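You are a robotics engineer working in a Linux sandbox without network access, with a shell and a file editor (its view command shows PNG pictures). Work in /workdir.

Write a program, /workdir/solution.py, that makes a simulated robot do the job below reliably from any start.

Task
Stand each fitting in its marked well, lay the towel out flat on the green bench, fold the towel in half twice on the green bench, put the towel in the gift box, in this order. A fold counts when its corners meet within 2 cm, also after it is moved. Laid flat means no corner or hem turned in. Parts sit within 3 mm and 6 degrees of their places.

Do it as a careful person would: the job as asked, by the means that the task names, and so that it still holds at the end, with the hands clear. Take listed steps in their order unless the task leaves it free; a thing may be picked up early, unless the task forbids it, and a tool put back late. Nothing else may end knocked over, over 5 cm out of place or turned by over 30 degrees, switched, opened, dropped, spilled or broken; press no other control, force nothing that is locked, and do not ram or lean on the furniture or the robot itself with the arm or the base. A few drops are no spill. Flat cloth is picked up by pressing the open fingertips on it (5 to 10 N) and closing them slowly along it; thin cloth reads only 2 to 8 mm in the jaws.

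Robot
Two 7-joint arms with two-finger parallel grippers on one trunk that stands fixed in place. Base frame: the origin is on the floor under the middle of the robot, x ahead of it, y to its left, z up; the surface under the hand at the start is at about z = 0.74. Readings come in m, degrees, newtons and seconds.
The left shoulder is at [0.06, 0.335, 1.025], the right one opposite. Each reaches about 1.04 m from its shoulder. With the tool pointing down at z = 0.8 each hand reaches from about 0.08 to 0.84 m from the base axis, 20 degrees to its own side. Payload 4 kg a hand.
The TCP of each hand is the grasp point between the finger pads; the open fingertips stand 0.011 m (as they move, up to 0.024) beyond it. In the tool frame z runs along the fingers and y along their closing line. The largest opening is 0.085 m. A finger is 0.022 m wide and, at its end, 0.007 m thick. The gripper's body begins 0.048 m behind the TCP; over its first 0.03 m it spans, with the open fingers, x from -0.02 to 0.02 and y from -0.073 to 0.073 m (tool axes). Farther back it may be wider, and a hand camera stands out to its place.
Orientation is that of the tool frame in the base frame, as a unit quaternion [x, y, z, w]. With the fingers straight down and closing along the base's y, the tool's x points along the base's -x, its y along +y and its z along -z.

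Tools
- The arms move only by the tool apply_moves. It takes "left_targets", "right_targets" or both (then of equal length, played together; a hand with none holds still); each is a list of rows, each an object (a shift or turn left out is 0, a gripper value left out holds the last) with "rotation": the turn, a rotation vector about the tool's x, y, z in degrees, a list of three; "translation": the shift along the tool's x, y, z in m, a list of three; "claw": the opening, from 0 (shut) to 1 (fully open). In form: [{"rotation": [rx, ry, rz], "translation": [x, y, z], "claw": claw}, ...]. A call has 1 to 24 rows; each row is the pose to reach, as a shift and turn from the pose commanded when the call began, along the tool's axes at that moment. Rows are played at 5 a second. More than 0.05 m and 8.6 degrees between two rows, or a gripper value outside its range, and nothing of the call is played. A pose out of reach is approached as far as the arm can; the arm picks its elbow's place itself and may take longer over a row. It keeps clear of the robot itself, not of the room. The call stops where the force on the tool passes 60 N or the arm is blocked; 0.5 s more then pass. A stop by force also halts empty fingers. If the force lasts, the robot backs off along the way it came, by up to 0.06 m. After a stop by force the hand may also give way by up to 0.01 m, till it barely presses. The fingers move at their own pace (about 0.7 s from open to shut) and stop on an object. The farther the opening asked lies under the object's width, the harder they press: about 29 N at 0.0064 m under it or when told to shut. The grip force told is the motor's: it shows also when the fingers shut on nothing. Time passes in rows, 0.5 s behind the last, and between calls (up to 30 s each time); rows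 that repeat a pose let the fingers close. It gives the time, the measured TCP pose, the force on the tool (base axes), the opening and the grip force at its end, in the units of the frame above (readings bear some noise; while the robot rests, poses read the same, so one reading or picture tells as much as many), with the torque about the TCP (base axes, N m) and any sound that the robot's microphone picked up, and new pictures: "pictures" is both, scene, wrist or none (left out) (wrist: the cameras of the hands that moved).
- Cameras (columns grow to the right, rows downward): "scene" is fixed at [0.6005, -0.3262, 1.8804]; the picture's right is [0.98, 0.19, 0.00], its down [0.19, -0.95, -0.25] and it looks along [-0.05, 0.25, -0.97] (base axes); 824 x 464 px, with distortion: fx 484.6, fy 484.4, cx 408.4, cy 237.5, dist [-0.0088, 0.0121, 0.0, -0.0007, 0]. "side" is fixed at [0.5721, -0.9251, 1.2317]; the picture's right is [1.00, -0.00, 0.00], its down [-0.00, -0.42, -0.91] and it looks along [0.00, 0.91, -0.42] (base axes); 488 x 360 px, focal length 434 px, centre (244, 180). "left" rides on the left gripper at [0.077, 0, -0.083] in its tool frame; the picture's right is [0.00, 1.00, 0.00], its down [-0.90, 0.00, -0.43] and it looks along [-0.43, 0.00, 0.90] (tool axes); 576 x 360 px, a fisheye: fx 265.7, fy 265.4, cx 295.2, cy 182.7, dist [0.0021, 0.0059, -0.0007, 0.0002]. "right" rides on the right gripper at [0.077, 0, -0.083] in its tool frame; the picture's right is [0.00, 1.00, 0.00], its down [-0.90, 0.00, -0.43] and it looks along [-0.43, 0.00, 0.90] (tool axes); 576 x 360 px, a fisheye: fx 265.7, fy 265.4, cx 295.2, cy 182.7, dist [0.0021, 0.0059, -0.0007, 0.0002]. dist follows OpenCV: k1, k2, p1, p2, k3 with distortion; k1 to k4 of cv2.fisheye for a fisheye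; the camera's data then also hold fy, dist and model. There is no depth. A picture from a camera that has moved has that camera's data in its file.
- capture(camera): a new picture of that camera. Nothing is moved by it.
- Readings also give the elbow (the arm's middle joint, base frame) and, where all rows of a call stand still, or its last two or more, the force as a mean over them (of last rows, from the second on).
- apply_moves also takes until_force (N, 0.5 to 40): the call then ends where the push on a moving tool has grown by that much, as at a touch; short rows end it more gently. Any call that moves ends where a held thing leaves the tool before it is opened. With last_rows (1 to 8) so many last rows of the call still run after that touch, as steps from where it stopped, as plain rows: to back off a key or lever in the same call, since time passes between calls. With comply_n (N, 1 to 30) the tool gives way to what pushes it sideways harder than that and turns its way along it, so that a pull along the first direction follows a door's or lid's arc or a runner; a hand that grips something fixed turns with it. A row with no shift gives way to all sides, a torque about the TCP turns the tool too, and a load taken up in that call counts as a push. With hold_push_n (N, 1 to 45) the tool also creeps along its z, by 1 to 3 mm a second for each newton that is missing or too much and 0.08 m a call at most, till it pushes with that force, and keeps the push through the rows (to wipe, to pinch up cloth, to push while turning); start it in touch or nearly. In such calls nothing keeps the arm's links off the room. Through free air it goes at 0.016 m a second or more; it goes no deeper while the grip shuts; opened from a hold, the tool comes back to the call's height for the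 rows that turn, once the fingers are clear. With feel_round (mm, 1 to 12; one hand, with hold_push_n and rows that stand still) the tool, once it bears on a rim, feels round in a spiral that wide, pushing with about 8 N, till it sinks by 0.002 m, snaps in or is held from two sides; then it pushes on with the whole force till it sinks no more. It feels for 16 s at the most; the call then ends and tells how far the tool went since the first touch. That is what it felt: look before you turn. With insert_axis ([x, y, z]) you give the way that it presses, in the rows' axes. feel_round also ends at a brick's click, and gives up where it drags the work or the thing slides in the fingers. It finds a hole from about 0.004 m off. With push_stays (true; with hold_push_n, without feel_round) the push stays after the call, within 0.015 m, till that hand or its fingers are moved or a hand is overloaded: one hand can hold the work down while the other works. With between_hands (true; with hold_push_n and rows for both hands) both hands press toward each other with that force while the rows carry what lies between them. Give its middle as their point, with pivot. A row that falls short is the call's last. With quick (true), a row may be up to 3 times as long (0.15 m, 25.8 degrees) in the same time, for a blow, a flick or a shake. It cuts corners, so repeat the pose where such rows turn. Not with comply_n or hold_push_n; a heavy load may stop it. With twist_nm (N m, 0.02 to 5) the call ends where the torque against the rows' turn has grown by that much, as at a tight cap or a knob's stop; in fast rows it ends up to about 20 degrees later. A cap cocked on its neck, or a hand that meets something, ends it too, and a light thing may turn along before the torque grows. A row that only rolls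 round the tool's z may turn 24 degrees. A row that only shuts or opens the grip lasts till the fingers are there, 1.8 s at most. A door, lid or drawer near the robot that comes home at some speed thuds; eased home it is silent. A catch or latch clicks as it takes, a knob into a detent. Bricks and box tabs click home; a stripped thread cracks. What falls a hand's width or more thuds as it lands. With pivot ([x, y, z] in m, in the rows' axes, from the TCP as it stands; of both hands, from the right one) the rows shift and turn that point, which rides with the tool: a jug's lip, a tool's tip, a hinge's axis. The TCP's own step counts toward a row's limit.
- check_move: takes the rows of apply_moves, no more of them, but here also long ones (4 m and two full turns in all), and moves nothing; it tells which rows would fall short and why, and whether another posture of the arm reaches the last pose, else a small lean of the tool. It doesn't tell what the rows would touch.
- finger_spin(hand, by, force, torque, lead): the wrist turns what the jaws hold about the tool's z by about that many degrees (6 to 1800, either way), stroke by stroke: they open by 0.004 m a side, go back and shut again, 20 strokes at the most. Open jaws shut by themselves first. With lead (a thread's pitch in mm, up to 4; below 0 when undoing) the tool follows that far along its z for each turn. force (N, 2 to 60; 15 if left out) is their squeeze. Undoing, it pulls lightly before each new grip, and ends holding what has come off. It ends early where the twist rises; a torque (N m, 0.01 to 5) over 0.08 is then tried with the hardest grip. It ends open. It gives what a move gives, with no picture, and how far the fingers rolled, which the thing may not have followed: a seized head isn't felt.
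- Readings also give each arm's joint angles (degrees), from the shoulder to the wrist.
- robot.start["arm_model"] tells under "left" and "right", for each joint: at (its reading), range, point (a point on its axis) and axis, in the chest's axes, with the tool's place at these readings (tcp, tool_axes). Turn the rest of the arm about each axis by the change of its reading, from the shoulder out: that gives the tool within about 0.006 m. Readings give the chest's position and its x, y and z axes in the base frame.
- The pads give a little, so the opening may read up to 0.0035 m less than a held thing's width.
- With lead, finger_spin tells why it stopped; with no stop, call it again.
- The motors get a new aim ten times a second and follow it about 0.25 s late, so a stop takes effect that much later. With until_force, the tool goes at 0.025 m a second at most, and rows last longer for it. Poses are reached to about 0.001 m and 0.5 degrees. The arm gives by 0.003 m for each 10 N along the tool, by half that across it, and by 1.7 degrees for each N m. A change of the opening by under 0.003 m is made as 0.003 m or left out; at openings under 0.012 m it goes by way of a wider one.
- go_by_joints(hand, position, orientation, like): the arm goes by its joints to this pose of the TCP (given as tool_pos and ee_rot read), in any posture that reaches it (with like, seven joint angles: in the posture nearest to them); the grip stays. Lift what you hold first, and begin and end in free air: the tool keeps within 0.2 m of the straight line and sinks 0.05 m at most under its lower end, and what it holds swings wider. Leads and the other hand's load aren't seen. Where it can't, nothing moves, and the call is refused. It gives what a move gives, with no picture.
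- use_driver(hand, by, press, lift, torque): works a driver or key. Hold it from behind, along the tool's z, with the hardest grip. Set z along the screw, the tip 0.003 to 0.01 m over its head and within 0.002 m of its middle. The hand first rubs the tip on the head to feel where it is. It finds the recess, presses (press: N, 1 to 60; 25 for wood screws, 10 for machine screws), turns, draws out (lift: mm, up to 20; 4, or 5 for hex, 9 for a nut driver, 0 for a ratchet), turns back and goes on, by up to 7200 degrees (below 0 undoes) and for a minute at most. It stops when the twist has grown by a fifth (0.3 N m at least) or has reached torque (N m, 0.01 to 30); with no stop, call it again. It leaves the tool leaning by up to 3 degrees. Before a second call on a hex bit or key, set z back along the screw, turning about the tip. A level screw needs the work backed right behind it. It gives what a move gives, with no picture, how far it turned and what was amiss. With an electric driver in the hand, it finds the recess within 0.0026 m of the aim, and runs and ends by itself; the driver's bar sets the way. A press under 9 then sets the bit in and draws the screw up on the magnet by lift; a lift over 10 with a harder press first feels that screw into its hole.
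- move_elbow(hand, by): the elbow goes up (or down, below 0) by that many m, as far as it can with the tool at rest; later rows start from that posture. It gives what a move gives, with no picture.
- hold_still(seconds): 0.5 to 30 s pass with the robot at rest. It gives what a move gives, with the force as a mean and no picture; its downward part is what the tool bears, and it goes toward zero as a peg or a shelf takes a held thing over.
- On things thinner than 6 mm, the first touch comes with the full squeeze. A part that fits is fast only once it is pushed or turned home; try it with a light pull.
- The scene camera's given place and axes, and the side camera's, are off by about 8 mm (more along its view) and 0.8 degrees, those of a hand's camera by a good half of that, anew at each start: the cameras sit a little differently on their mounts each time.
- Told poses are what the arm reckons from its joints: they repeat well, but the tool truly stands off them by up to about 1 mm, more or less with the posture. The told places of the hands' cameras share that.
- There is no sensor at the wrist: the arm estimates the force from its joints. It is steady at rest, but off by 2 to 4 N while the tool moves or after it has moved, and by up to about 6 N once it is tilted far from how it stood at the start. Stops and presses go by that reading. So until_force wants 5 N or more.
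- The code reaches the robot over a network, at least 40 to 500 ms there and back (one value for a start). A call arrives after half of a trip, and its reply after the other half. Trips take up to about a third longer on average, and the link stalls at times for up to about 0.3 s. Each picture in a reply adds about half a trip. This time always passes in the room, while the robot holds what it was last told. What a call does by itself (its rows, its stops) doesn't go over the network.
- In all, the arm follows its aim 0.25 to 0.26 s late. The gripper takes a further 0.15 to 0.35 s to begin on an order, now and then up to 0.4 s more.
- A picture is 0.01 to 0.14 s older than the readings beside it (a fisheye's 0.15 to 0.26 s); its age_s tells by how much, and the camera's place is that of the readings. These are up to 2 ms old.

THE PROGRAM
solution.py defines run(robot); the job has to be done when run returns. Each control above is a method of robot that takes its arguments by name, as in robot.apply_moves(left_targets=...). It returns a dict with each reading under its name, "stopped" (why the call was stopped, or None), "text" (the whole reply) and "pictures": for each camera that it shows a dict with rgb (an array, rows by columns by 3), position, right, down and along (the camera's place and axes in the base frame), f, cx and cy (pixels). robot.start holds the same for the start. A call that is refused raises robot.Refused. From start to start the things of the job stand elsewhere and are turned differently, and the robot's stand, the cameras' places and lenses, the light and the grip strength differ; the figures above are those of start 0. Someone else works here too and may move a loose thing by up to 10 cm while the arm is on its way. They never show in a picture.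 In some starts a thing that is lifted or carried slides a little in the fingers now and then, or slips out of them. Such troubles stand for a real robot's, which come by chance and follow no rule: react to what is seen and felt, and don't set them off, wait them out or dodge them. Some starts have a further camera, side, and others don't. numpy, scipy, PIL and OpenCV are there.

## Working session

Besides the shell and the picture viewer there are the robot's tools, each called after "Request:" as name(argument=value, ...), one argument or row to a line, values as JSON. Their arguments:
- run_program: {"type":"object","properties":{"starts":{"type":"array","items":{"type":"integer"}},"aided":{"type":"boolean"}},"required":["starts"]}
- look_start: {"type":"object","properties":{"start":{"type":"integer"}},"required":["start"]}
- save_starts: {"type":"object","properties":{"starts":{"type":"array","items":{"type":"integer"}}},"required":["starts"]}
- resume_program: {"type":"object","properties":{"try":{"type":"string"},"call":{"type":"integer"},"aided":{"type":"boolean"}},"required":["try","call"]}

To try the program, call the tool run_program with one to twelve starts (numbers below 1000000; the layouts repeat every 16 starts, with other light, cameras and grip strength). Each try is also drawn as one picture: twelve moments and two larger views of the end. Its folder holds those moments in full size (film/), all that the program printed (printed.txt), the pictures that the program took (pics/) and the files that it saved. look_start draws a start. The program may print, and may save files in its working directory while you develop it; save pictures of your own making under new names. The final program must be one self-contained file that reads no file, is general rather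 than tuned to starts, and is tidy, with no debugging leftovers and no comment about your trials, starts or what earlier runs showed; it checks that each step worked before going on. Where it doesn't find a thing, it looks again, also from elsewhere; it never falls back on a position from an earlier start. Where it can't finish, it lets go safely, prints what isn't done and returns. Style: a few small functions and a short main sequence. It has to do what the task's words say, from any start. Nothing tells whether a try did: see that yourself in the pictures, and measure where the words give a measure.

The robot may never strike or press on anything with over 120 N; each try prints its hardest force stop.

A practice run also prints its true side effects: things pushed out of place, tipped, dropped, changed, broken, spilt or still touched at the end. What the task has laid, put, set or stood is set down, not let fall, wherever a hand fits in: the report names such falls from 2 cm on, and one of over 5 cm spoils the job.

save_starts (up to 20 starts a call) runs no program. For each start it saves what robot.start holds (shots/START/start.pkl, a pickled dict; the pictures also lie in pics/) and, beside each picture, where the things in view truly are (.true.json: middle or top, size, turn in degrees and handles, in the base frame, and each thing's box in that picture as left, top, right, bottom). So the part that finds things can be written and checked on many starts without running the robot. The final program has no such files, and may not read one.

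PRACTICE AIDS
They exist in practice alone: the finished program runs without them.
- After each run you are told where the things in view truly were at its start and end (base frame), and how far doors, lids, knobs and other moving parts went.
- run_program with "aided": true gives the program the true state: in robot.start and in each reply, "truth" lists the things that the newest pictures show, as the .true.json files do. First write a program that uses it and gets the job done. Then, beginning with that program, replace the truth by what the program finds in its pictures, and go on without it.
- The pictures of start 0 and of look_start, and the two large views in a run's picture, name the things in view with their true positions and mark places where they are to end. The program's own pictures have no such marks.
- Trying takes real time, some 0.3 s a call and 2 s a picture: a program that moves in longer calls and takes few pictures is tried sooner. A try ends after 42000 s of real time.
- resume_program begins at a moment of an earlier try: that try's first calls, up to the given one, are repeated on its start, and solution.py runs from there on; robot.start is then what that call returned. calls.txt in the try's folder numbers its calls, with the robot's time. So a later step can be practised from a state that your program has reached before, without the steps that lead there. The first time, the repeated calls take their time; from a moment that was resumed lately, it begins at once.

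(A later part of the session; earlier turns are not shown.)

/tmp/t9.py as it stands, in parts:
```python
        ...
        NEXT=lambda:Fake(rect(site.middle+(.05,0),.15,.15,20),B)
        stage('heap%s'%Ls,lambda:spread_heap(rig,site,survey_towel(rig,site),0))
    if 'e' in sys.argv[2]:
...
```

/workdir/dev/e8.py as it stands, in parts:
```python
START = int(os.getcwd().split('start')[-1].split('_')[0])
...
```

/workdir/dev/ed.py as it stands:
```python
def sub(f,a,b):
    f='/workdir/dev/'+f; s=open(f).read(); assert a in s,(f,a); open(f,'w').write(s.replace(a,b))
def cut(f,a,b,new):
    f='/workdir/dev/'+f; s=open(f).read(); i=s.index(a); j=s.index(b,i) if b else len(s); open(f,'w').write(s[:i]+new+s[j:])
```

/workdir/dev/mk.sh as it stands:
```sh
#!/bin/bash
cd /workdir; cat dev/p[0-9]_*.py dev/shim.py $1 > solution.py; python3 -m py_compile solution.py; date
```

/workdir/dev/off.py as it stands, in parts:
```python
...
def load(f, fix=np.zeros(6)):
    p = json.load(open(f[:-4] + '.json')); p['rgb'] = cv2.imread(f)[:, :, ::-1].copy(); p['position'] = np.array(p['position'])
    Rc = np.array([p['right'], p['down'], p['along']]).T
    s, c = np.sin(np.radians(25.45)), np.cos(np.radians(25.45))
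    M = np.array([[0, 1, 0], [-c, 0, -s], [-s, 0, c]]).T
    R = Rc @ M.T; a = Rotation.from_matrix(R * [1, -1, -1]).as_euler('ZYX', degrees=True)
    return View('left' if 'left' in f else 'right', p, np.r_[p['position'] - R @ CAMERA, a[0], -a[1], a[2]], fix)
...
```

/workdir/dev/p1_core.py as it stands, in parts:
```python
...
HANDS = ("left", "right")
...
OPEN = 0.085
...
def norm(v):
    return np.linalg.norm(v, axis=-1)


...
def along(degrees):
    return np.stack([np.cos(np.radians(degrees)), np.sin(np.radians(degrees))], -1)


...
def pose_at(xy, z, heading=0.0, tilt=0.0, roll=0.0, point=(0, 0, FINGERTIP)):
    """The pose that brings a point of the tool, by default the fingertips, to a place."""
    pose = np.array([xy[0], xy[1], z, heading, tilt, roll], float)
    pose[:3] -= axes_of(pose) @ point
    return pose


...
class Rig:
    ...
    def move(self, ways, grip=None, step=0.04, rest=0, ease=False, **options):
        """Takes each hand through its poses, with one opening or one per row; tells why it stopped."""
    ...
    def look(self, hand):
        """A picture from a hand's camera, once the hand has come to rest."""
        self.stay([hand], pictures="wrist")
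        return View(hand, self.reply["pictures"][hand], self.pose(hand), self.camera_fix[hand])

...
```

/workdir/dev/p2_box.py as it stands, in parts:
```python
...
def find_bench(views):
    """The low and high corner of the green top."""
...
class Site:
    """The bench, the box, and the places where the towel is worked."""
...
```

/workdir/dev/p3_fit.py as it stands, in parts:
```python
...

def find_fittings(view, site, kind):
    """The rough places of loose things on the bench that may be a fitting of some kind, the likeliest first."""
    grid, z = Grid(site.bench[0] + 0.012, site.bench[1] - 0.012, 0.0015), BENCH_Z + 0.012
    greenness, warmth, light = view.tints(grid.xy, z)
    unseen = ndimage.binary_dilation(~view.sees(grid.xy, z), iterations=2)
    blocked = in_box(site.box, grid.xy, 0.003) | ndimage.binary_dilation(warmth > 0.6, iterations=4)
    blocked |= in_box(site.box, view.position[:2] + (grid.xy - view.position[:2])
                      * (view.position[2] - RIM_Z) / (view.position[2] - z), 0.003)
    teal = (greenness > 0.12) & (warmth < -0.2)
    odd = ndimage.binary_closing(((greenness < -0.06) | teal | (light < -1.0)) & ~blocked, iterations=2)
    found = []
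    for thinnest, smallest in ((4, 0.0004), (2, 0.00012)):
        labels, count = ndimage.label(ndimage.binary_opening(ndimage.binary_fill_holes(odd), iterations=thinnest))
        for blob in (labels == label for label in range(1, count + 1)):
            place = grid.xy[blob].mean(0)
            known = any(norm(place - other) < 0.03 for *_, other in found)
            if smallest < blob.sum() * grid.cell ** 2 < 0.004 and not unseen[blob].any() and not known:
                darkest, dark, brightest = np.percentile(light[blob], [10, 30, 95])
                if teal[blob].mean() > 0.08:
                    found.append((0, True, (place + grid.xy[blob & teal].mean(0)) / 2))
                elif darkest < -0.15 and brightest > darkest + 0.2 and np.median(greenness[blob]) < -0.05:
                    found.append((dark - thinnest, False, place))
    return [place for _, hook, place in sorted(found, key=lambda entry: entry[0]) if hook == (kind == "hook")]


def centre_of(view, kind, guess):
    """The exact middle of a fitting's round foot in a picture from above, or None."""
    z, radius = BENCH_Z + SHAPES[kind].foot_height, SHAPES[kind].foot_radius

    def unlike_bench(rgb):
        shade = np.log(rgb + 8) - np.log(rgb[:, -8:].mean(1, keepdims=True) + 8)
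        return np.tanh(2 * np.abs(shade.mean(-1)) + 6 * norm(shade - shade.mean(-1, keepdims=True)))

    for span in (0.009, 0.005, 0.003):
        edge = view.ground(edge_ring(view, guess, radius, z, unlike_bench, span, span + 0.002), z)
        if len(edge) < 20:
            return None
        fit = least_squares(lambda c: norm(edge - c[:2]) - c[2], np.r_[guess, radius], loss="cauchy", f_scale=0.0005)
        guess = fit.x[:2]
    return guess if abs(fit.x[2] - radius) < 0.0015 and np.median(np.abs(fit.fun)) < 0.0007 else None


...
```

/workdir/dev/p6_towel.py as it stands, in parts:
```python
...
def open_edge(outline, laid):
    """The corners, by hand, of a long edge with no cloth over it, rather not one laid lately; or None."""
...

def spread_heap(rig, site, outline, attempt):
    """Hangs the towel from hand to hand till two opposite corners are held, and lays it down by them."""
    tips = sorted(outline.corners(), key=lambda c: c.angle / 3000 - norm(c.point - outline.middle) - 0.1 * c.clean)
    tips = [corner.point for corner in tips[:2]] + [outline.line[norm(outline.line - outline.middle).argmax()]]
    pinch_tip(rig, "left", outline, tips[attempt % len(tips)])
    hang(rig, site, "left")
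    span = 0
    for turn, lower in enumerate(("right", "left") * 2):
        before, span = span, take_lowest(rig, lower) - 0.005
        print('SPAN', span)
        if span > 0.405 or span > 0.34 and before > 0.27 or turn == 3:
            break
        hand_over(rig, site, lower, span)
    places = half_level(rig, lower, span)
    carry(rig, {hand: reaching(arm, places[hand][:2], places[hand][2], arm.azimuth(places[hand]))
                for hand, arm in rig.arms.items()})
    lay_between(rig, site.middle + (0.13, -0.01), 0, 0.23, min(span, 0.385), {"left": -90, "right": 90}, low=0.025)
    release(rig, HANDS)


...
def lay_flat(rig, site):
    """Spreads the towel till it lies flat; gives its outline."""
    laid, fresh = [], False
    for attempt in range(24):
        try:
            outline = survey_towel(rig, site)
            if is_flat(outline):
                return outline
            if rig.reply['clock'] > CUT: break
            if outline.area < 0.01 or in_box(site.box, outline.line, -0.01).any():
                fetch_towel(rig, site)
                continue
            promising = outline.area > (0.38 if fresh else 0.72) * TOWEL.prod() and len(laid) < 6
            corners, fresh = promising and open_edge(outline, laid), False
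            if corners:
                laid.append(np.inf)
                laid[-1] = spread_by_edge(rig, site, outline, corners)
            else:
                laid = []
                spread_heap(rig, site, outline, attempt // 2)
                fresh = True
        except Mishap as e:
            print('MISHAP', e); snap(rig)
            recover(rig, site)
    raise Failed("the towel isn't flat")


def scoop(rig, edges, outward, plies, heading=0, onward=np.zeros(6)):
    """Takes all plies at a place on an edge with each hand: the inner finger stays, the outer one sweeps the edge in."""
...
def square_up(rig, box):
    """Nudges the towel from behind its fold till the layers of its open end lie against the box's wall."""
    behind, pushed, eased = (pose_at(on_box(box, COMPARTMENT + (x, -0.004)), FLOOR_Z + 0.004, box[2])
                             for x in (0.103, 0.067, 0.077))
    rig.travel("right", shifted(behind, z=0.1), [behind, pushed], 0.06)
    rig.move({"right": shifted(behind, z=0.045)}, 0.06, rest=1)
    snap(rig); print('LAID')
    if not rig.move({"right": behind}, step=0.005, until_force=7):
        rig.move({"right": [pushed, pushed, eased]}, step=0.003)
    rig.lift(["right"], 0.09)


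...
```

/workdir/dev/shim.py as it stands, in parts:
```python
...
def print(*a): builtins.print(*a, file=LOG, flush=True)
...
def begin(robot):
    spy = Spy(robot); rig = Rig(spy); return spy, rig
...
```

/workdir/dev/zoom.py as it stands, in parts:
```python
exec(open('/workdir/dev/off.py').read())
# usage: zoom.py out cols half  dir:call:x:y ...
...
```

```bash
cd /workdir; cat > /tmp/w1.py <<'EOF'
import cv2,glob,sys,numpy as np,os
rows=[]
for d in sys.argv[1:]:
    L=open(d+'/log.txt').read().splitlines(); st=d.split('start')[-1]; heap=False; caps=[]
    for i,l in enumerate(L):
        if l.startswith('SPAN'): heap=True; sp=float(l.split()[1]); caps=[]
        if heap and 'capture' not in l and '<lay' in l and l.split()[2].startswith('snap'): caps.append(int(l.split()[0]))
        if heap and l.startswith('OUTLINE area'):
            heap=False; a=float(l.split()[2]); fs=[f for n in caps for f in glob.glob(d+'/v/%03d_*.png'%n)]
            side=[f for f in fs if 'side' in f]; sc=[f for f in fs if 'scene' in f]
            if len(sc)<2: continue
            ims=[cv2.resize(cv2.imread(f)[40:300,230:490],(200,200)) for f in sc]
            ims.insert(0,cv2.resize(cv2.imread(side[0])[60:260,100:300],(200,200)) if side else np.zeros((200,200,3),np.uint8))
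            r=np.hstack(ims); cv2.putText(r,'%s:%d S%.2f A%.2f'%(st,caps[0],sp,a),(3,14),0,.5,(255,255,255),2); rows.append(r)
while len(rows)%3: rows.append(rows[0]*0)
cv2.imwrite('/tmp/o.png',np.vstack([np.hstack(rows[k:k+3]) for k in range(0,len(rows),3)]))
EOF
grep -n "snap<lay" runs/015_start21/log.txt | head -3; python3 /tmp/w1.py runs/015_start{20,21,22,24,27,31}
```

```text
163:121 0s(7) snap<lay  PIC
165:122 0s(8) snap<lay  PIC
169:124 0s(6) snap<lay  PIC
```

View /tmp/o.png

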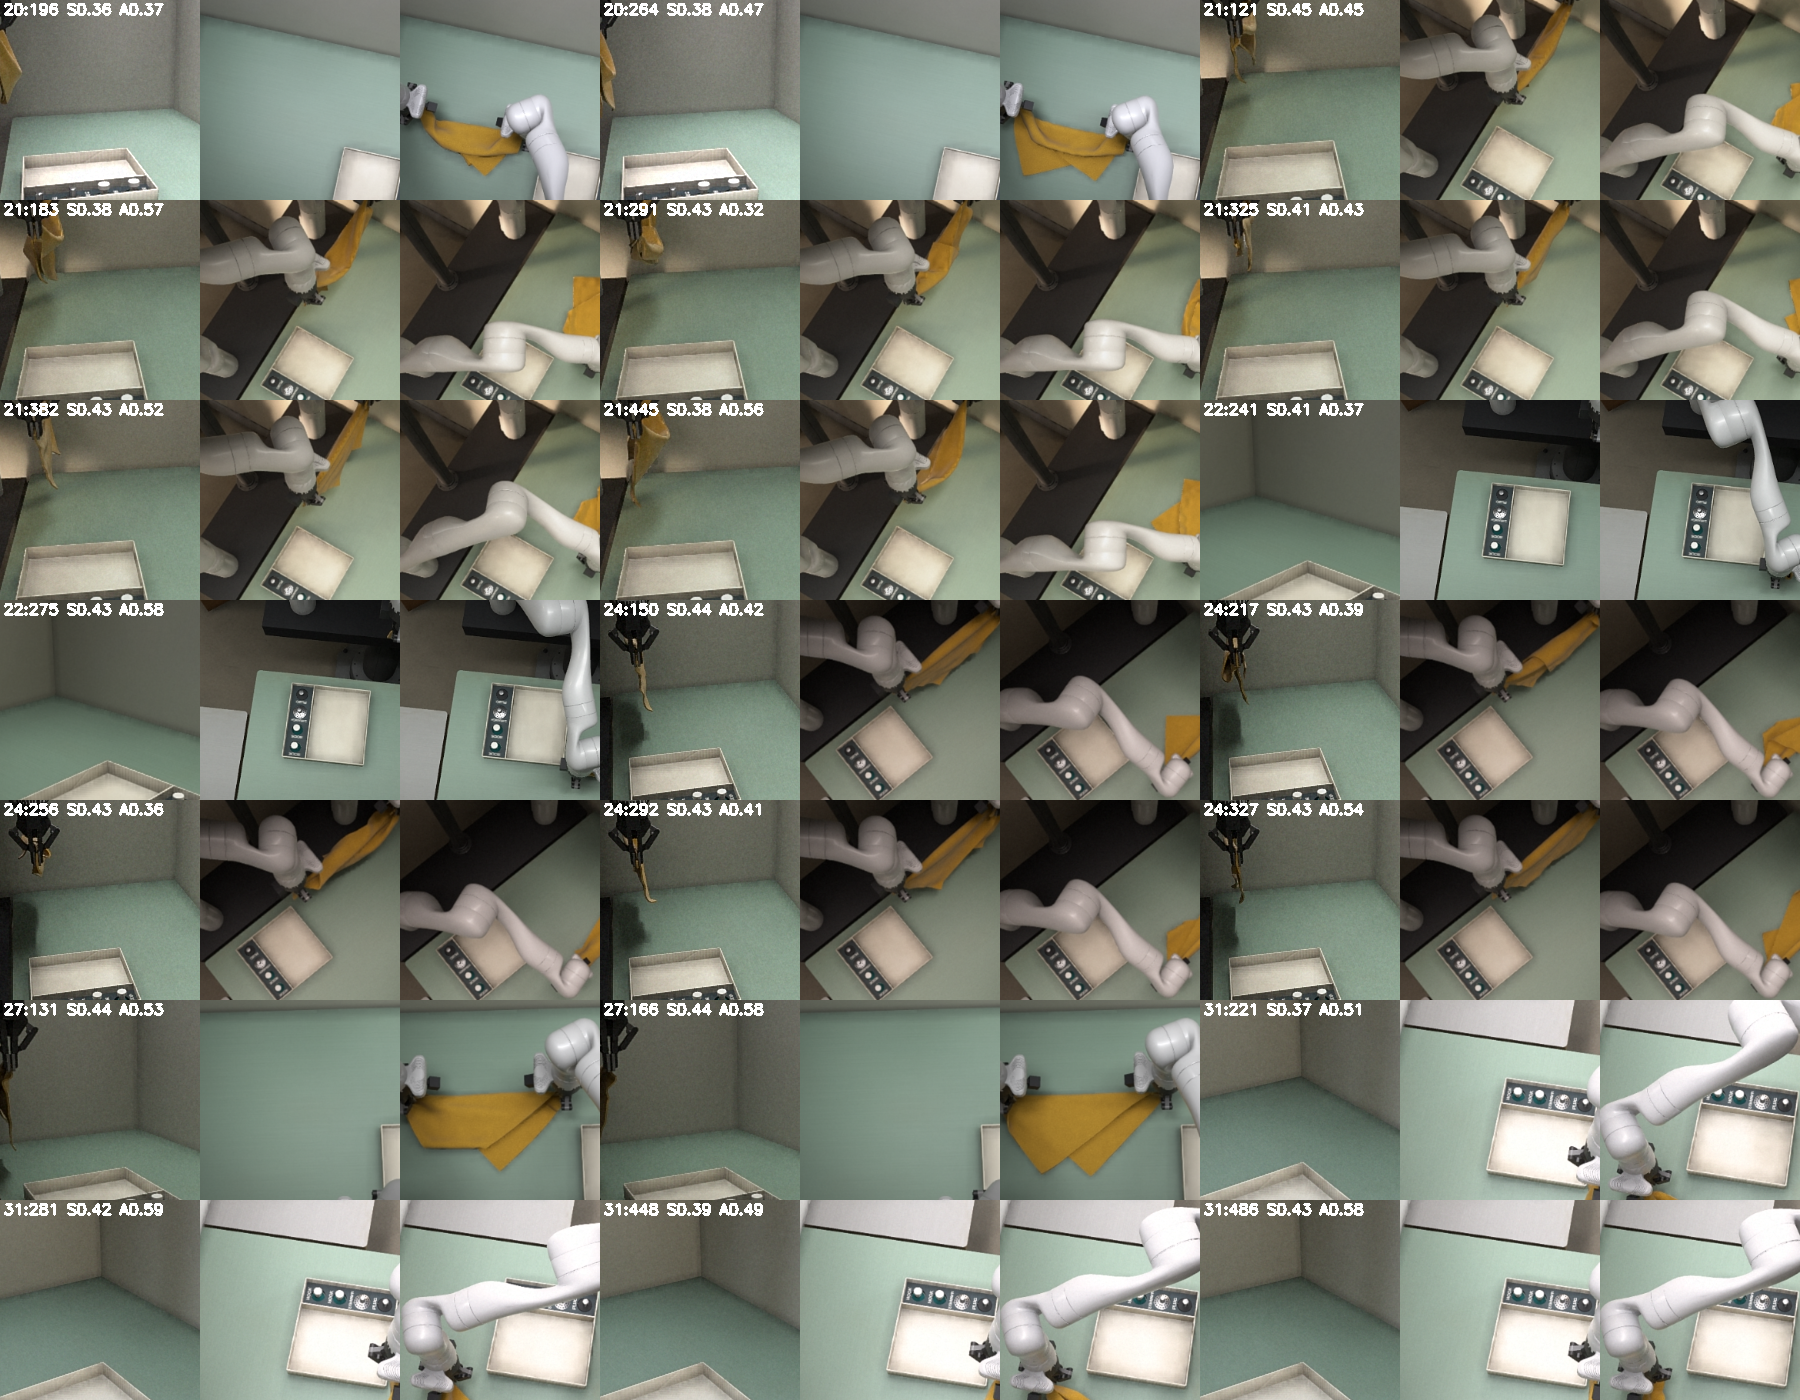

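```bash
cd /workdir; cat > /tmp/w2.py <<'EOF'
import re,glob,sys
R=[]
for d in sorted(glob.glob('runs/015_*')+glob.glob('runs/011_*')):
    L=open(d+'/log.txt').read().splitlines(); sp=[]; w=None; pend=None; prev=0
    for l in L:
        if l.startswith('SPAN'): sp.append(float(l.split()[1])); w=None
        if sp and 'carry<lay' in l and w is None: w=re.findall(r' w([\d.]+)',l)
        if l.startswith('MISHAP'): sp=[]
        if l.startswith('OUTLINE area'):
            a=float(l.split()[2])
            if pend: pend.append(a); pend=None
            if sp and w and len(w)==2:
                w=[float(x) for x in w]; up,lo=(w if len(sp)%2 else w[::-1])
                pend=[d[5:],len(sp),round(sp[-1],2),up,lo,prev,a]; R.append(pend)
            sp=[]; prev=a
for r in sorted(R,key=lambda r:(r[1]>1,r[3])): print(*r,sep='\t')
EOF
python3 /tmp/w2.py
```

```text
015_start24	1	0.43	3.2	4.0	0.586	0.389	0.365
011_start11	1	0.44	3.5	4.6	0.378	0.395	0.646
015_start24	1	0.43	4.0	4.4	0.365	0.406	0.543
011_start2	1	0.41	4.4	3.2	0.291	0.587	0.964
015_start27	1	0.44	4.4	2.5	0.22	0.532	0.58
011_start4	1	0.43	4.5	2.1	0.227	0.585	0.942
011_start5	1	0.43	4.7	2.5	0.533	0.583	0.42
011_start5	1	0.44	4.7	2.9	0.583	0.42	0.232
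011_start6	1	0.43	4.8	4.4	0.406	0.412
015_start31	1	0.43	4.8	3.6	0.492	0.579
011_start11	1	0.45	4.9	2.4	0.222	0.425	0.496
015_start22	1	0.43	5.0	3.6	0.369	0.582	0.984
011_start5	1	0.44	5.1	2.9	0.226	0.627	0.571
011_start7	1	0.45	5.1	2.7	0.196	0.434	0.418
011_start7	1	0.44	5.1	3.7	0.418	0.405	0.826
015_start27	1	0.44	5.1	2.5	0.532	0.58	0.906
011_start12	1	0.41	5.3	2.7	0.316	0.479	0.989
011_start6	1	0.43	5.5	3.9	0.326	0.415	0.403
015_start21	1	0.45	5.6	4.0	0.222	0.453	0.566
015_start21	1	0.43	5.6	2.9	0.423	0.516	0.563
015_start24	1	0.43	5.6	4.0	0.389	0.365	0.406
011_start3	1	0.42	6.3	2.2	0.523	0.526	0.568
011_start9	1	0.44	6.3	2.3	0.876	0.606
015_start21	1	0.41	6.4	5.6	0.318	0.429	0.423
015_start24	1	0.44	6.4	2.9	0.218	0.421	0.586
011_start11	1	0.43	6.6	3.8	0.42	0.327	0.378
015_start24	1	0.43	6.8	4.4	0.406	0.543	0.972
015_start31	1	0.42	6.8	2.8	0.72	0.587	0.656
011_start11	1	0.44	7.3	3.5	0.496	0.42	0.327
011_start11	1	0.43	7.3	2.8	0.327	0.378	0.395
015_start21	2	0.43	1.9	4.0	0.588	0.318	0.429
011_start10	4	0.4	2.3	3.2	0.229	0.514	0.911
015_start18	2	0.41	2.3	2.7	0.191	0.595	0.828
011_start5	3	0.42	2.5	2.9	0.571	0.595	0.533
011_start5	3	0.41	2.5	2.5	0.232	0.598
015_start20	2	0.38	2.5	6.7	0.372	0.472	0.858
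015_start30	2	0.36	2.6	2.6	0.275	0.573	0.908
011_start13	4	0.39	2.7	4.1	0.272	0.489	0.792
011_start7	4	0.39	2.7	3.7	0.83	0.493
011_start9	4	0.39	2.7	3.6	0.188	0.567	0.606
015_start17	4	0.38	2.7	4.5	0.187	0.466	0.9
015_start20	3	0.36	2.7	3.2	0.196	0.372	0.472
011_start0	4	0.39	2.8	4.4	0.197	0.662	0.954
011_start11	4	0.37	2.8	2.4	0.395	0.646	0.975
015_start16	2	0.35	2.8	2.8	0.311	0.552	0.825
015_start21	2	0.38	2.9	3.2	0.453	0.566	0.588
011_start3	3	0.42	3.0	3.0	0.184	0.549	0.523
011_start5	4	0.37	3.2	2.9	0.627	0.571	0.595
011_start9	3	0.39	3.2	3.6	0.976	0.601	0.876
015_start19	3	0.42	3.6	2.6	0.183	0.545	0.575
015_start19	3	0.38	3.6	2.6	0.545	0.575	0.964
015_start22	2	0.41	3.6	2.0	0.199	0.369	0.582
011_start3	4	0.34	3.7	2.2	0.549	0.523	0.526
011_start3	4	0.37	3.7	3.3	0.526	0.568
015_start21	2	0.38	4.0	2.9	0.516	0.563
015_start30	3	0.39	4.3	2.0	0.2	0.403	0.275
011_start10	4	0.37	4.4	2.8	0.911	0.528	0.885
011_start10	2	0.4	4.4	2.8	0.885	0.613	0.974
015_start31	4	0.37	4.4	2.8	0.197	0.511	0.72
015_start31	3	0.39	4.4	3.6	0.178	0.492	0.579
015_start16	4	0.27	6.0	3.7	0.193	0.311	0.552
```

```bash
cd /workdir; cat > /tmp/k1.py <<'EOF'
exec(open('/workdir/dev/off.py').read())
src=open('/workdir/dev/p3_fit.py').read(); src=src[src.index('def find_fittings'):src.index('def centre_of')]
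src=src.replace("found.append((dark - thinnest, False, place))","found.append((dark - thinnest, False, place)); F.append((place,thinnest,blob.sum()*grid.cell**2*1e4,np.percentile(light[blob],[10,30,50,70,95]),np.median(warmth[blob]),np.median(greenness[blob])))")
exec(src)
for d in sorted(glob.glob('runs/015_*')):
    if not os.path.exists(d+'/fit.pkl'): continue
    L=open(d+'/log.txt').read().splitlines(); S=pickle.load(open(d+'/fit.pkl','rb')); log=dict(pickle.load(open(d+'/log.pkl','rb')))
    k=[i for i,l in enumerate(L) if l.startswith('KNOWN plug')][0]; n=[int(l.split()[0]) for l in L[:k] if 'PIC' in l][-1]
    v=load(d+'/v/%03d_right.png'%n,S['fix']['right']); F=[]; find_fittings(v,Site(S['bench'],S['box']),'plug')
    T=[t for t in log[n]['truth'] if 'centre' in t]
    for f in F:
        t=min(T,key=lambda t:norm(f[0]-t['centre'][:2])); print(d[-2:],t['name'][:14].ljust(14),'%3.0f'%(1000*norm(f[0]-t['centre'][:2])),f[1],'%.1f'%f[2],f[3].round(2),'%.2f %.2f'%f[4:])
EOF
python3 /tmp/k1.py; grep -h -A1 "^HEAD" runs/015_*/log.txt | grep "HEAD\|MISHAP" | head -40
```

```text
16 drain strainer   1 4 14.9 [-0.44 -0.3  -0.19 -0.    0.22] 0.02 -0.11
17 drain strainer   2 4 14.1 [-0.5  -0.35 -0.13  0.16  0.41] 0.02 -0.11
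17 bath plug        2 4 9.0 [-1.04 -0.97 -0.93 -0.73  0.2 ] 0.00 -0.11
18 drain strainer   2 4 14.6 [-0.59 -0.38 -0.22  0.01  0.27] 0.02 -0.11
19 bath plug        1 4 9.9 [-1.11 -1.01 -0.92 -0.68  0.37] -0.01 -0.11
19 drain strainer   2 4 14.4 [-0.45 -0.31 -0.09  0.15  0.35] 0.04 -0.11
20 bath plug       13 4 6.3 [-1.48 -1.15 -1.07 -1.01 -0.96] -0.03 -0.09
21 bath plug        1 4 9.9 [-1.   -0.91 -0.84 -0.64  0.35] 0.02 -0.10
21 drain strainer   3 4 14.6 [-0.4  -0.11  0.1   0.22  0.32] -0.00 -0.10
22 bath plug        1 4 9.3 [-1.06 -0.95 -0.85 -0.62  0.37] -0.00 -0.11
22 drain strainer   3 4 13.3 [-0.68 -0.48 -0.24  0.05  0.31] 0.03 -0.10
24 drain strainer   2 4 14.0 [-0.59 -0.39 -0.18  0.08  0.26] 0.02 -0.11
24 bath plug       12 4 6.5 [-1.59 -1.17 -1.06 -0.98 -0.92] -0.01 -0.10
27 drain strainer   1 4 13.9 [-0.56 -0.34 -0.13  0.15  0.36] 0.02 -0.11
30 drain strainer   2 4 14.8 [-0.52 -0.27  0.07  0.27  0.35] 0.01 -0.10
31 drain strainer   8 4 10.6 [-0.64 -0.46 -0.22  0.1   0.33] 0.03 -0.11
HEAD strainer strainer 0.40183017 [0.7288 0.0674] 6
HEAD strainer strainer 0.3984778 [0.6817 0.0393] 18
HEAD strainer strainer 0.3986696 [ 0.6354 -0.0099] 354
HEAD strainer strainer 0.39611933 [ 0.6278 -0.003 ] 6
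HEAD strainer strainer 0.3490456 [ 0.6201 -0.0059] 12
HEAD strainer strainer 0.3642898 [ 0.6056 -0.0211] 330
HEAD plug strainer 0.55496454 [ 0.6903 -0.1074] None
MISHAP that isn't the plug
HEAD plug strainer 0.56770897 [ 0.5508 -0.2044] None
MISHAP that isn't the plug
HEAD plug strainer 0.56620455 [ 0.5507 -0.2044] None
MISHAP that isn't the plug
HEAD hook hook 0.6421267 [ 0.6181 -0.2002] 204
HEAD hook hook 0.6378897 [ 0.5611 -0.217 ] 228
HEAD plug strainer 0.5815297 [0.7522 0.0392] None
MISHAP that isn't the plug
HEAD plug strainer 0.5695715 [0.6247 0.0131] None
MISHAP that isn't the plug
HEAD plug strainer 0.5742248 [0.6246 0.013 ] None
MISHAP that isn't the plug
HEAD plug strainer 0.51918775 [ 0.8064 -0.2625] None
MISHAP that isn't the plug
HEAD plug strainer 0.51467913 [ 0.8066 -0.2626] None
MISHAP that isn't the plug
HEAD plug strainer 0.5286322 [0.6192 0.1313] None
MISHAP that isn't the plug
HEAD plug strainer 0.5367307 [0.6189 0.1313] None
MISHAP that isn't the plug
```

```bash
cd /workdir; cat > /tmp/k2.py <<'EOF'
exec(open('/tmp/k1.py').read().split('for d in')[0])
for d in sorted(glob.glob('runs/011_*')+glob.glob('runs/015_*')+glob.glob('runs/008_*')):
    if not os.path.exists(d+'/fit.pkl') or not os.path.exists(d+'/log.pkl'): continue
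    L=open(d+'/log.txt').read().splitlines(); S=pickle.load(open(d+'/fit.pkl','rb')); log=dict(pickle.load(open(d+'/log.pkl','rb')))
    ks=[i for i,l in enumerate(L) if l.startswith('KNOWN strainer')]
    if not ks or 'box' not in S: continue
    o=[]
    for n in [int(l.split()[0]) for l in L[:ks[0]] if 'PIC' in l and 'look' in l][8:]:
        f=glob.glob(d+'/v/%03d_*t.png'%n)[0]; v=load(f,S['fix']['right' if 'right' in f else 'left']); F=[]; find_fittings(v,Site(S['bench'],S['box']),'plug')
        T=[t for t in log[n].get('truth',[]) if 'centre' in t]
        for f in F:
            t=min(T,key=lambda t:norm(f[0]-t['centre'][:2]))
            if 'plug' in t['name'] and norm(f[0]-t['centre'][:2])<.03: o.append('%.2f'%f[3][1])
    print(d[5:],*o)
EOF
python3 /tmp/k2.py 2>&1 | tail -40
```

```text
015_start16 -0.94 -0.91 -1.32 -0.89 -1.28 -0.85 -0.93 -0.96 -0.94 -0.20 -0.79
015_start17 -0.97 -1.01
015_start18 -0.85 -1.27 -0.86
015_start19 -1.01 -0.85
015_start20 -1.15 -0.89
015_start21 -0.91 -0.88
015_start22 -0.95 -1.03 -1.02 -1.05 -1.38 -1.08 -1.03 -1.04 -1.03 -1.03 -1.36
015_start24 -1.17 -0.92 -0.98 -0.98
015_start27 -1.23 -0.25 -0.91 -0.95
015_start30 -1.16 -0.32 -0.70 -0.96 -1.54
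015_start31 -1.08 -0.85 -0.90
```

```bash
cd /workdir; cat > /tmp/p.py <<'EOF'
exec(open('/workdir/dev/ed.py').read())
sub('p6_towel.py','def spread_heap(rig, site, outline, attempt):','def spread_heap(rig, site, outline, attempt, again):')
sub('p6_towel.py','if span > 0.405 or span > 0.34 and before > 0.27 or turn == 3:','if span > 0.405 and (turn or not again) or span > 0.34 and before > 0.27 or turn == 3:')
sub('p6_towel.py','''            corners, fresh = promising and open_edge(outline, laid), False
''','''            corners, again, fresh = promising and open_edge(outline, laid), fresh, False
''')
sub('p6_towel.py','spread_heap(rig, site, outline, attempt // 2)','spread_heap(rig, site, outline, attempt // 2, again)')
sub('p6_towel.py','''    if not rig.move({"right": behind}, step=0.005, until_force=7):
        rig.move({"right": [pushed, pushed, eased]}, step=0.003)
''','''    rig.move({"right": behind}, step=0.005, until_force=12)
    rig.move({"right": [pushed, pushed, eased]}, step=0.003)
''')
EOF
python3 /tmp/p.py; sed -i 's/spread_heap(rig,site,survey_towel(rig,site),0)/spread_heap(rig,site,survey_towel(rig,site),0,False)/' /tmp/t9.py
cat > dev/e11.py <<'EOF'
CUT, SLOP, OP1, SHIFT = 900, 0.03, 0.04, 0.008
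def run(robot):
    spy, rig = begin(robot); print('WALL', time.time())
    try:
        rig.move({"left": pose_at((0.5, 0.22), 1.05, 0, 25), "right": pose_at((0.5, -0.18), 1.05, 0, 25)}, OPEN)
        bench = find_bench([rig.look(hand) for hand in HANDS])
        if START != 23:
            for arm in rig.arms.values(): arm.walls = bench[1]
            x = bench[0, 0] + 0.06
            scoop(rig, {'left': np.array([x, 0.36]), 'right': np.array([x, 0.1])}, along(180), 1, -90)
    except (Failed, Mishap) as e:
        print('FAILED', e)
    finally:
        print('WALL', time.time())
EOF
bash dev/mk.sh dev/e11.py
```

```text
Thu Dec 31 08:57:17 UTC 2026
```

Request:
run_program(
  starts=[23],
  aided=true,
)

```text
start 23: the program crashed; ended at 10 s after 4 calls; force stops 0; side effects: none; picture: runs/018_start23/film.png
truly, at the start (base frame, m): bath plug middle [0.589, 0.092, 0.757], turned 49.0 degrees; drain strainer middle [0.712, -0.037, 0.758], turned -49.0 degrees; suction hook middle [0.669, 0.057, 0.759], turned 3.0 degrees; suction hook middle [0.709, -0.173, 0.759], turned 51.0 degrees; towel middle [0.505, 0.227, 0.766], its own corners [[0.466, 0.329, 0.752], [0.51, 0.259, 0.745], [0.649, 0.183, 0.75], [0.473, 0.296, 0.779]], 22% lying open; green bench top [0.635, 0.12, 0.74], turned -90.0 degrees; gift box top [0.495, -0.058, 0.744], turned -90.0 degrees; gift box middle [0.495, -0.095, 0.757], turned -90.0 degrees
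truly, at the end (base frame, m): bath plug middle [0.589, 0.092, 0.757], turned 49.0 degrees; drain strainer middle [0.712, -0.037, 0.758], turned -49.0 degrees; suction hook middle [0.669, 0.057, 0.759], turned 3.0 degrees; suction hook middle [0.709, -0.173, 0.759], turned 51.0 degrees; towel middle [0.505, 0.227, 0.766], its own corners [[0.466, 0.329, 0.752], [0.51, 0.259, 0.745], [0.649, 0.183, 0.75], [0.473, 0.296, 0.779]], 22% lying open; green bench top [0.635, 0.12, 0.74], turned -90.0 degrees; gift box top [0.495, -0.058, 0.744], turned -90.0 degrees; gift box middle [0.495, -0.095, 0.757], turned -90.0 degrees
Traceback (most recent call last):
  File "solution.py", line 1495, in run
    if START != 23:
       ^^^^^
NameError: name 'START' is not defined
```

Request:
run_program(
  starts=[20],
  aided=true,
)

```text
start 20: the program crashed; ended at 10 s after 4 calls; force stops 0; side effects: none; picture: runs/019_start20/film.png
truly, at the start (base frame, m): bath plug middle [0.692, 0.077, 0.757], turned -51.0 degrees; drain strainer middle [0.64, -0.077, 0.758], turned -99.0 degrees; suction hook middle [0.7, -0.19, 0.759], turned -103.0 degrees; suction hook middle [0.645, -0.291, 0.759], turned -110.0 degrees; towel middle [0.442, 0.174, 0.768], its own corners [[0.346, 0.248, 0.753], [0.447, 0.217, 0.743], [0.552, 0.208, 0.743], [0.385, 0.253, 0.761]], 19% lying open; green bench top [0.585, 0.02, 0.74], turned -90.0 degrees; gift box top [0.445, -0.158, 0.744], turned -90.0 degrees; gift box middle [0.445, -0.195, 0.757], turned -90.0 degrees
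truly, at the end (base frame, m): bath plug middle [0.692, 0.077, 0.757], turned -51.0 degrees; drain strainer middle [0.64, -0.077, 0.758], turned -99.0 degrees; suction hook middle [0.7, -0.19, 0.759], turned -103.0 degrees; suction hook middle [0.645, -0.291, 0.759], turned -110.0 degrees; towel middle [0.442, 0.174, 0.768], its own corners [[0.346, 0.248, 0.753], [0.447, 0.217, 0.743], [0.552, 0.208, 0.743], [0.385, 0.253, 0.761]], 19% lying open; green bench top [0.585, 0.02, 0.74], turned -90.0 degrees; gift box top [0.445, -0.158, 0.744], turned -90.0 degrees; gift box middle [0.445, -0.195, 0.757], turned -90.0 degrees
Traceback (most recent call last):
  File "solution.py", line 1495, in run
    if START != 23:
       ^^^^^
NameError: name 'START' is not defined
```

```bash
cd /workdir; ls -d runs/01[6-9]*; cat runs/01[6-9]*/log.txt | cut -c1-220
```

```text
runs/018_start23
runs/019_start20
WALL 1798707519.2278078
1 6s(13)  L 0.4942 0.2276 1.0641 h14 t23 r0 w85.1 F2,3,-1 R 0.4863 -0.1771 1.0689 h14 t23 r-0 w85.1 F-1,-2,-5  
      T [[.466 .329 .752] [.51 .259 .745] [.649 .183 .75] [.473 .296 .779]] 0.22 0.812
2 7s(4)  L 0.4897 0.2200 1.0707 h0 t25 r0 w85.1 F1,2,-2 R 0.4904 -0.1799 1.0710 h-0 t25 r0 w85.1 F1,1,-4  
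3 8s(4) look L 0.4900 0.2195 1.0707 h0 t25 r0 w85.1 F0,2,-2  PIC
4 10s(4) look R 0.4905 -0.1800 1.0710 h-0 t25 r0 w85.1 F1,1,-3  PIC
WALL 1798707545.5393085
WALL 1798707608.6650746
1 6s(10)  L 0.4922 0.2158 1.0639 h-14 t23 r-0 w85.3 F-1,0,-1 R 0.4897 -0.1864 1.0710 h14 t23 r0 w85.3 F0,-0,-0  
      T [[.346 .248 .753] [.447 .217 .743] [.552 .208 .743] [.385 .253 .761]] 0.19 0.813
2 7s(3)  L 0.4906 0.2199 1.0709 h-0 t25 r0 w85.3 F-2,1,-3 R 0.4906 -0.1801 1.0717 h0 t25 r0 w85.3 F-0,-0,1  
3 8s(3) look L 0.4906 0.2201 1.0712 h-0 t25 r0 w85.3 F-2,1,-3  PIC
4 10s(4) look R 0.4904 -0.1800 1.0715 h0 t25 r0 w85.3 F-0,-0,0  PIC
WALL 1798707629.1027524
```

```bash
cd /workdir; sed -i 's/if START != 23:/if True:/; s/np.array(\[x, 0.36\])/np.array([x, 0.385])/; s/np.array(\[x, 0.1\])/np.array([x, 0.05])/' dev/e11.py; bash dev/mk.sh dev/e11.py
```

```text
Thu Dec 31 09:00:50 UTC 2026
```

Request:
run_program(
  starts=[20],
  aided=true,
)

```text
start 20: the program ran to its end; ended at 35 s after 13 calls; force stops 0; side effects: none; picture: runs/020_start20/film.png
truly, at the start (base frame, m): bath plug middle [0.692, 0.077, 0.757], turned -51.0 degrees; drain strainer middle [0.64, -0.077, 0.758], turned -99.0 degrees; suction hook middle [0.7, -0.19, 0.759], turned -103.0 degrees; suction hook middle [0.645, -0.291, 0.759], turned -110.0 degrees; towel middle [0.442, 0.174, 0.768], its own corners [[0.346, 0.248, 0.753], [0.447, 0.217, 0.743], [0.552, 0.208, 0.743], [0.385, 0.253, 0.761]], 19% lying open; green bench top [0.585, 0.02, 0.74], turned -90.0 degrees; gift box top [0.445, -0.158, 0.744], turned -90.0 degrees; gift box middle [0.445, -0.195, 0.757], turned -90.0 degrees
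truly, at the end (base frame, m): bath plug middle [0.692, 0.077, 0.757], turned -51.0 degrees; drain strainer middle [0.64, -0.077, 0.758], turned -99.0 degrees; suction hook middle [0.7, -0.19, 0.759], turned -103.0 degrees; suction hook middle [0.645, -0.291, 0.759], turned -110.0 degrees; towel middle [0.442, 0.174, 0.768], its own corners [[0.346, 0.248, 0.753], [0.447, 0.217, 0.743], [0.552, 0.208, 0.743], [0.385, 0.253, 0.761]], 19% lying open; green bench top [0.585, 0.02, 0.74], turned -90.0 degrees; gift box top [0.445, -0.158, 0.744], turned -90.0 degrees; gift box middle [0.445, -0.195, 0.757], turned -90.0 degrees
```

```bash
cd /workdir; cat runs/020*/log.txt | cut -c1-220
```

```text
WALL 1798707684.9717913
1 6s(9)  L 0.4926 0.2163 1.0637 h-14 t23 r-0 w85.3 F-1,0,-2 R 0.4889 -0.1863 1.0709 h14 t23 r0 w85.3 F0,-1,-0  
      T [[.346 .248 .753] [.447 .217 .743] [.552 .208 .743] [.385 .253 .761]] 0.19 0.813
2 7s(3)  L 0.4906 0.2199 1.0710 h0 t25 r-0 w85.3 F-2,2,-2 R 0.4912 -0.1799 1.0714 h-0 t25 r0 w85.3 F0,-0,0  
3 8s(3) look L 0.4906 0.2199 1.0711 h-0 t25 r0 w85.3 F-1,2,-2  PIC
4 10s(3) look R 0.4910 -0.1797 1.0715 h-0 t25 r0 w85.3 F0,-0,0  PIC
5 14s(7) travel<pinch L 0.3471 0.3844 0.8731 h-90 t0 r4 w40.5 F-1,1,0  
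6 16s(4) go_by_joints<set_posture L 0.3479 0.3851 0.8731 h-90 t0 r4 w40.5 F-1,2,-0  
7 18s(3) pinch<scoop L 0.3481 0.3852 0.7973 h-90 t-0 r4 w40.5 F-1,1,0  
8 21s(4) pinch<scoop L 0.3501 0.3856 0.7644 h-90 t0 r4 w40.5 F-1,0,1 !9 (left hand): the force on the tool changed by as much as w 
9 25s(7) travel<pinch R 0.3492 0.0500 0.8730 h-90 t0 r4 w40.0 F1,-1,-1  
10 27s(3) pinch<scoop R 0.3475 0.0499 0.7976 h-90 t-0 r4 w40.0 F-0,-1,-0  
11 30s(5) pinch<scoop R 0.3482 0.0500 0.7644 h-90 t-0 r4 w40.0 F1,-1,1 !9 (right hand): the force on the tool changed by as much as  
12 34s(7) pinch<scoop L 0.3648 0.3841 0.7640 h-90 t-0 r5 w0.0 F-6,2,7 R 0.3649 0.0513 0.7642 h-90 t0 r4 w0.0 F-4,0,6  
13 35s(3) pinch<scoop L 0.3690 0.3850 0.7708 h-90 t0 r-0 w0.0 F-1,2,0 R 0.3678 0.0501 0.7687 h-90 t0 r0 w0.0 F0,2,-1  
FAILED the pinch took no cloth
WALL 1798707745.1837273
```

```bash
cd /workdir; cat /tmp/g1.py; python3 /tmp/g1.py runs/015_start{16,17,18,19,22,24,27,30}
```

```text
import sys,re,numpy as np
def T(l): return np.array([float(x) for x in re.findall(r'-?\d*\.\d+|-?\d+\.',l.split(']]')[0])]).reshape(4,3)
for d in sys.argv[1:]:
    last=None; st={}
    for l in open(d+'/log.txt'):
        if l.startswith('      T'): last=T(l)
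        if l.startswith('STATE'): st[l.split()[1]]=last
        if l.startswith('LAID'): st['laid']=last
        if l.startswith('RESULT'): st['end']=last; res=l.split()[1]
    if 'fold2' not in st or 'end' not in st: print(d,list(st)); continue
    f=st['fold1']; right=np.argsort(f[:,1])[:2]; left=np.argsort(f[:,1])[2:]
    b,two=right[np.argsort(f[right,2])]; t,three=left[np.argsort(f[left,2])]
    o='%-12s f1 lat %3.0f %3.0f len %3.0f %3.0f'%(d,(f[two,0]-f[b,0])*1e3,(f[three,0]-f[t,0])*1e3,-(f[two,1]-f[b,1])*1e3,(f[three,1]-f[t,1])*1e3)
    for k in ('fold2','laid','end'):
        if k not in st: continue
        c=st[k][[b,two,three,t]]*1e3; lat,ln=(c[:,0],-c[:,1]) if k=='fold2' else (-c[:,1],-c[:,0])
        D=np.linalg.norm(c[:,None,:2]-c[:,:2],axis=-1).max()
        o+=' | %s lat %s len %s z%2.0f max %2.0f'%(k,' '.join('%3.0f'%v for v in lat[1:]-lat[0]),' '.join('%3.0f'%v for v in ln[1:]-ln[0]),c[3,2]-744,D)
    print(o,res)
runs/015_start16 f1 lat   6   6 len  -4   1 | fold2 lat   6   1  -4 len  -4   0 -18 z19 max 19 | laid lat   4   2   0 len   0  -3 -23 z23 max 23 | end lat   3   1   0 len  -1  -3 -24 z23 max 24 True
runs/015_start17 f1 lat  13   3 len  -4   4 | fold2 lat  12   9   8 len  -3  -4 -23 z22 max 24 | laid lat  12  11  14 len   4   0 -23 z27 max 27 | end lat  11  10  13 len   2   1 -21 z27 max 25 True
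runs/015_start18 f1 lat   8  -8 len -10  11 | fold2 lat   8  -1  10 len -10  -8 -35 z24 max 36 | laid lat   7   5  18 len   5   4 -24 z25 max 31 | end lat   7   5  19 len   3   2 -23 z26 max 30 True
runs/015_start19 f1 lat -13  24 len  14 -10 | fold2 lat -13   1 -20 len  14  11   1 z17 max 23 | laid lat -16   1 -13 len  23  23  10 z19 max 28 | end lat -16   1 -13 len  23  23  10 z19 max 28 True
runs/015_start22 f1 lat -11   9 len   9   6 | fold2 lat -12  -4  -9 len   9   9 -11 z21 max 21 | laid lat -12  -4  -4 len   3   4 -16 z24 max 21 | end lat -13  -5  -4 len   2   2 -16 z25 max 20 True
runs/015_start24 f1 lat  -7  23 len   6  23 | fold2 lat  -7  -9 -17 len   6   9 -16 z32 max 26 | laid lat  -2  -8  -8 len   0   0 -23 z31 max 24 | end lat  -2  -9 -15 len   0   0 -24 z57 max 28 True
runs/015_start27 f1 lat   6  -5 len  -6   5 | fold2 lat   6  -2   5 len  -6 -10 -28 z24 max 28 | laid lat   1  -1  12 len   3  -1 -23 z28 max 28 | end lat   2  -1  12 len   0   0 -18 z28 max 22 True
runs/015_start30 f1 lat   5   8 len  -0  -3 | fold2 lat   6   4   0 len   0  -3 -15 z17 max 16 | laid lat   4   3   1 len   3   0 -18 z22 max 21 | end lat   4   3   1 len   3   0 -18 z22 max 21 True
```

```bash
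cd /workdir; for d in runs/012* runs/013* runs/014*; do echo $d; grep -h CORNERS $d/log.txt | cut -c1-150; done; cat dev/e9.py | tail -32
```

```text
runs/012_start2
runs/013_start2
CORNERS fold [[305, 230, 0], [318, 226, 4], [313, 226, 15], [311, 244, 24]] max 19 3d 28 [([0.345, -0.195, 0.757], -90.0)]
CORNERS boxed [[31, 38, 3], [17, 33, 5], [21, 34, 16], [41, 31, 26]] max 24 3d 32 [([0.345, -0.195, 0.757], -90.0)]
CORNERS pressed [[7, 37, 4], [2, 32, 5], [2, 34, 17], [20, 33, 40]] max 18 3d 39 [([0.345, -0.195, 0.757], -90.0)]
CORNERS push1 [[7, 37, 4], [2, 32, 5], [2, 34, 17], [17, 33, 37]] max 15 3d 35 [([0.345, -0.195, 0.757], -90.0)]
CORNERS pressed [[7, 37, 3], [2, 32, 4], [2, 33, 15], [23, 34, 55]] max 21 3d 55 [([0.345, -0.195, 0.757], -90.0)]
CORNERS push2 [[7, 37, 3], [2, 32, 4], [2, 33, 15], [21, 35, 56]] max 19 3d 55 [([0.345, -0.195, 0.757], -90.0)]
CORNERS pressed [[6, 15, 2], [2, 11, 4], [2, 8, 12], [15, 6, 54]] max 14 3d 54 [([0.345, -0.195, 0.757], -90.0)]
CORNERS side [[6, 15, 2], [2, 11, 4], [2, 8, 12], [12, 1, 52]] max 15 3d 52 [([0.345, -0.195, 0.757], -90.0)]
CORNERS pressed [[0, 15, 2], [-4, 11, 4], [-4, 8, 11], [1, 3, 39]] max 12 3d 39 [([0.34, -0.195, 0.757], -90.0)]
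CORNERS stroke [[1, 15, 3], [-4, 11, 4], [-3, 8, 12], [2, -1, 49]] max 16 3d 49 [([0.34, -0.195, 0.757], -90.0)]
runs/014_start2
CORNERS fold [[305, 231, 0], [318, 227, 4], [313, 226, 15], [312, 245, 24]] max 19 3d 29 [([0.345, -0.195, 0.757], -90.0)]
CORNERS boxed [[31, 36, 3], [15, 35, 5], [19, 35, 15], [38, 31, 26]] max 23 3d 31 [([0.345, -0.195, 0.757], -90.0)]
CORNERS behind [[31, 36, 3], [15, 35, 5], [19, 35, 15], [38, 31, 26]] max 23 3d 31 [([0.345, -0.195, 0.757], -90.0)]
CORNERS shove0 [[31, 36, 3], [15, 35, 5], [19, 35, 15], [38, 31, 26]] max 23 3d 31 [([0.345, -0.195, 0.757], -90.0)]
CORNERS shove1 [[29, 35, 3], [13, 35, 5], [17, 35, 15], [36, 30, 26]] max 24 3d 32 [([0.345, -0.195, 0.757], -90.0)]
CORNERS shove2 [[23, 35, 3], [6, 34, 5], [11, 34, 15], [30, 29, 26]] max 25 3d 32 [([0.345, -0.195, 0.757], -90.0)]
CORNERS shove3 [[18, 34, 3], [2, 33, 4], [6, 34, 16], [25, 29, 26]] max 23 3d 32 [([0.345, -0.195, 0.757], -90.0)]
CORNERS shove4 [[14, 34, 3], [2, 33, 4], [2, 34, 18], [20, 29, 26]] max 19 3d 29 [([0.345, -0.195, 0.757], -90.0)]
CORNERS shove5 [[11, 33, 3], [2, 33, 4], [2, 33, 18], [18, 28, 25]] max 17 3d 27 [([0.345, -0.195, 0.757], -90.0)]
CORNERS shove6 [[1, 33, 4], [8, 32, 4], [2, 33, 17], [15, 29, 32]] max 15 3d 32 [([0.345, -0.195, 0.757], -90.0)]
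CORNERS left alone [[8, 32, 3], [1, 33, 4], [2, 33, 17], [15, 29, 33]] max 15 3d 32 [([0.345, -0.195, 0.757], -90.0)]
CORNERS later [[8, 32, 3], [1, 33, 4], [2, 33, 17], [15, 29, 33]] max 15 3d 32 [([0.345, -0.195, 0.757], -90.0)]
CORNERS pressed [[14, 32, 3], [3, 33, 6], [6, 33, 16], [25, 28, 25]] max 23 3d 29 [([0.345, -0.195, 0.757], -90.0)]
CORNERS back [[14, 32, 3], [3, 33, 6], [6, 33, 16], [25, 28, 25]] max 23 3d 29 [([0.345, -0.195, 0.757], -90.0)]
CORNERS pressed [[8, 32, 3], [2, 33, 5], [2, 34, 18], [17, 28, 26]] max 16 3d 26 [([0.345, -0.195, 0.757], -90.0)]
CORNERS push far [[8, 32, 3], [2, 33, 5], [2, 34, 18], [17, 28, 26]] max 16 3d 26 [([0.345, -0.195, 0.757], -90.0)]
CORNERS pressed [[8, 33, 3], [2, 33, 5], [2, 34, 17], [19, 28, 24]] max 18 3d 26 [([0.345, -0.195, 0.757], -90.0)]
CORNERS pat [[8, 32, 3], [2, 33, 5], [2, 34, 17], [17, 29, 26]] max 16 3d 26 [([0.345, -0.195, 0.757], -90.0)]
    rig.travel(hand, shifted(pose, z=0.08), [pose], 0.0)
    rig.move({hand: shifted(pose, z=0.025)}, rest=1)
    rig.move({hand: shifted(pose, z=-0.005)}, step=0.003, until_force=force)
    snap1(rig)
    touch = rig.pose(hand)
    rig.move({hand: shifted(touch, by * right)}, step=0.003, rest=1)
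    rig.lift([hand], 0.07)
    snap1(rig)
def snap1(rig): rig.robot.capture(camera='scene')
def relay(rig, site, side, low, hand='right'):
    o = survey_towel(rig, site)
    if hand == 'right': rig.park('left')
    out = pinch_end(rig, hand, o, side, 0.08, 0.013); snap(rig)
    end = site.middle + (0, -0.08 + 0.06 * side)
    lay(rig, {hand: end}, np.array([0, side]), 0.15, {hand: 0}, low=low, path=OVER_RIM)
    rig.move({hand: [shifted(rig.pose(hand), (0, 0.025 * share * side)) for share in (0.3, 0.6, 1, 1)]}, [0.035, 0.05, 0.065])
    rig.lift([hand], 0.09); snap(rig)
    print('RELAYED', side, low)
def run(robot):
    spy, rig, bench, box, name = resume(robot); site = Site(bench, box)
    try:
        o = survey_towel(rig, site); rig.park('left')
        stroke(rig, 'right', o, 0.012, 5); print('STROKED')
        o = survey_towel(rig, site)
        fold_across(rig, site, o); print('FOLDED'); snap(rig)
        relay(rig, site, 1, 0.018)
        relay(rig, site, -1, 0.04)
        survey_towel(rig, site)
    except (Failed, Mishap) as e:
        builtins.print('FAILED', e); print('FAILED', e)
    finally:
        pickle.dump(spy.log, open('log.pkl', 'wb'))
```

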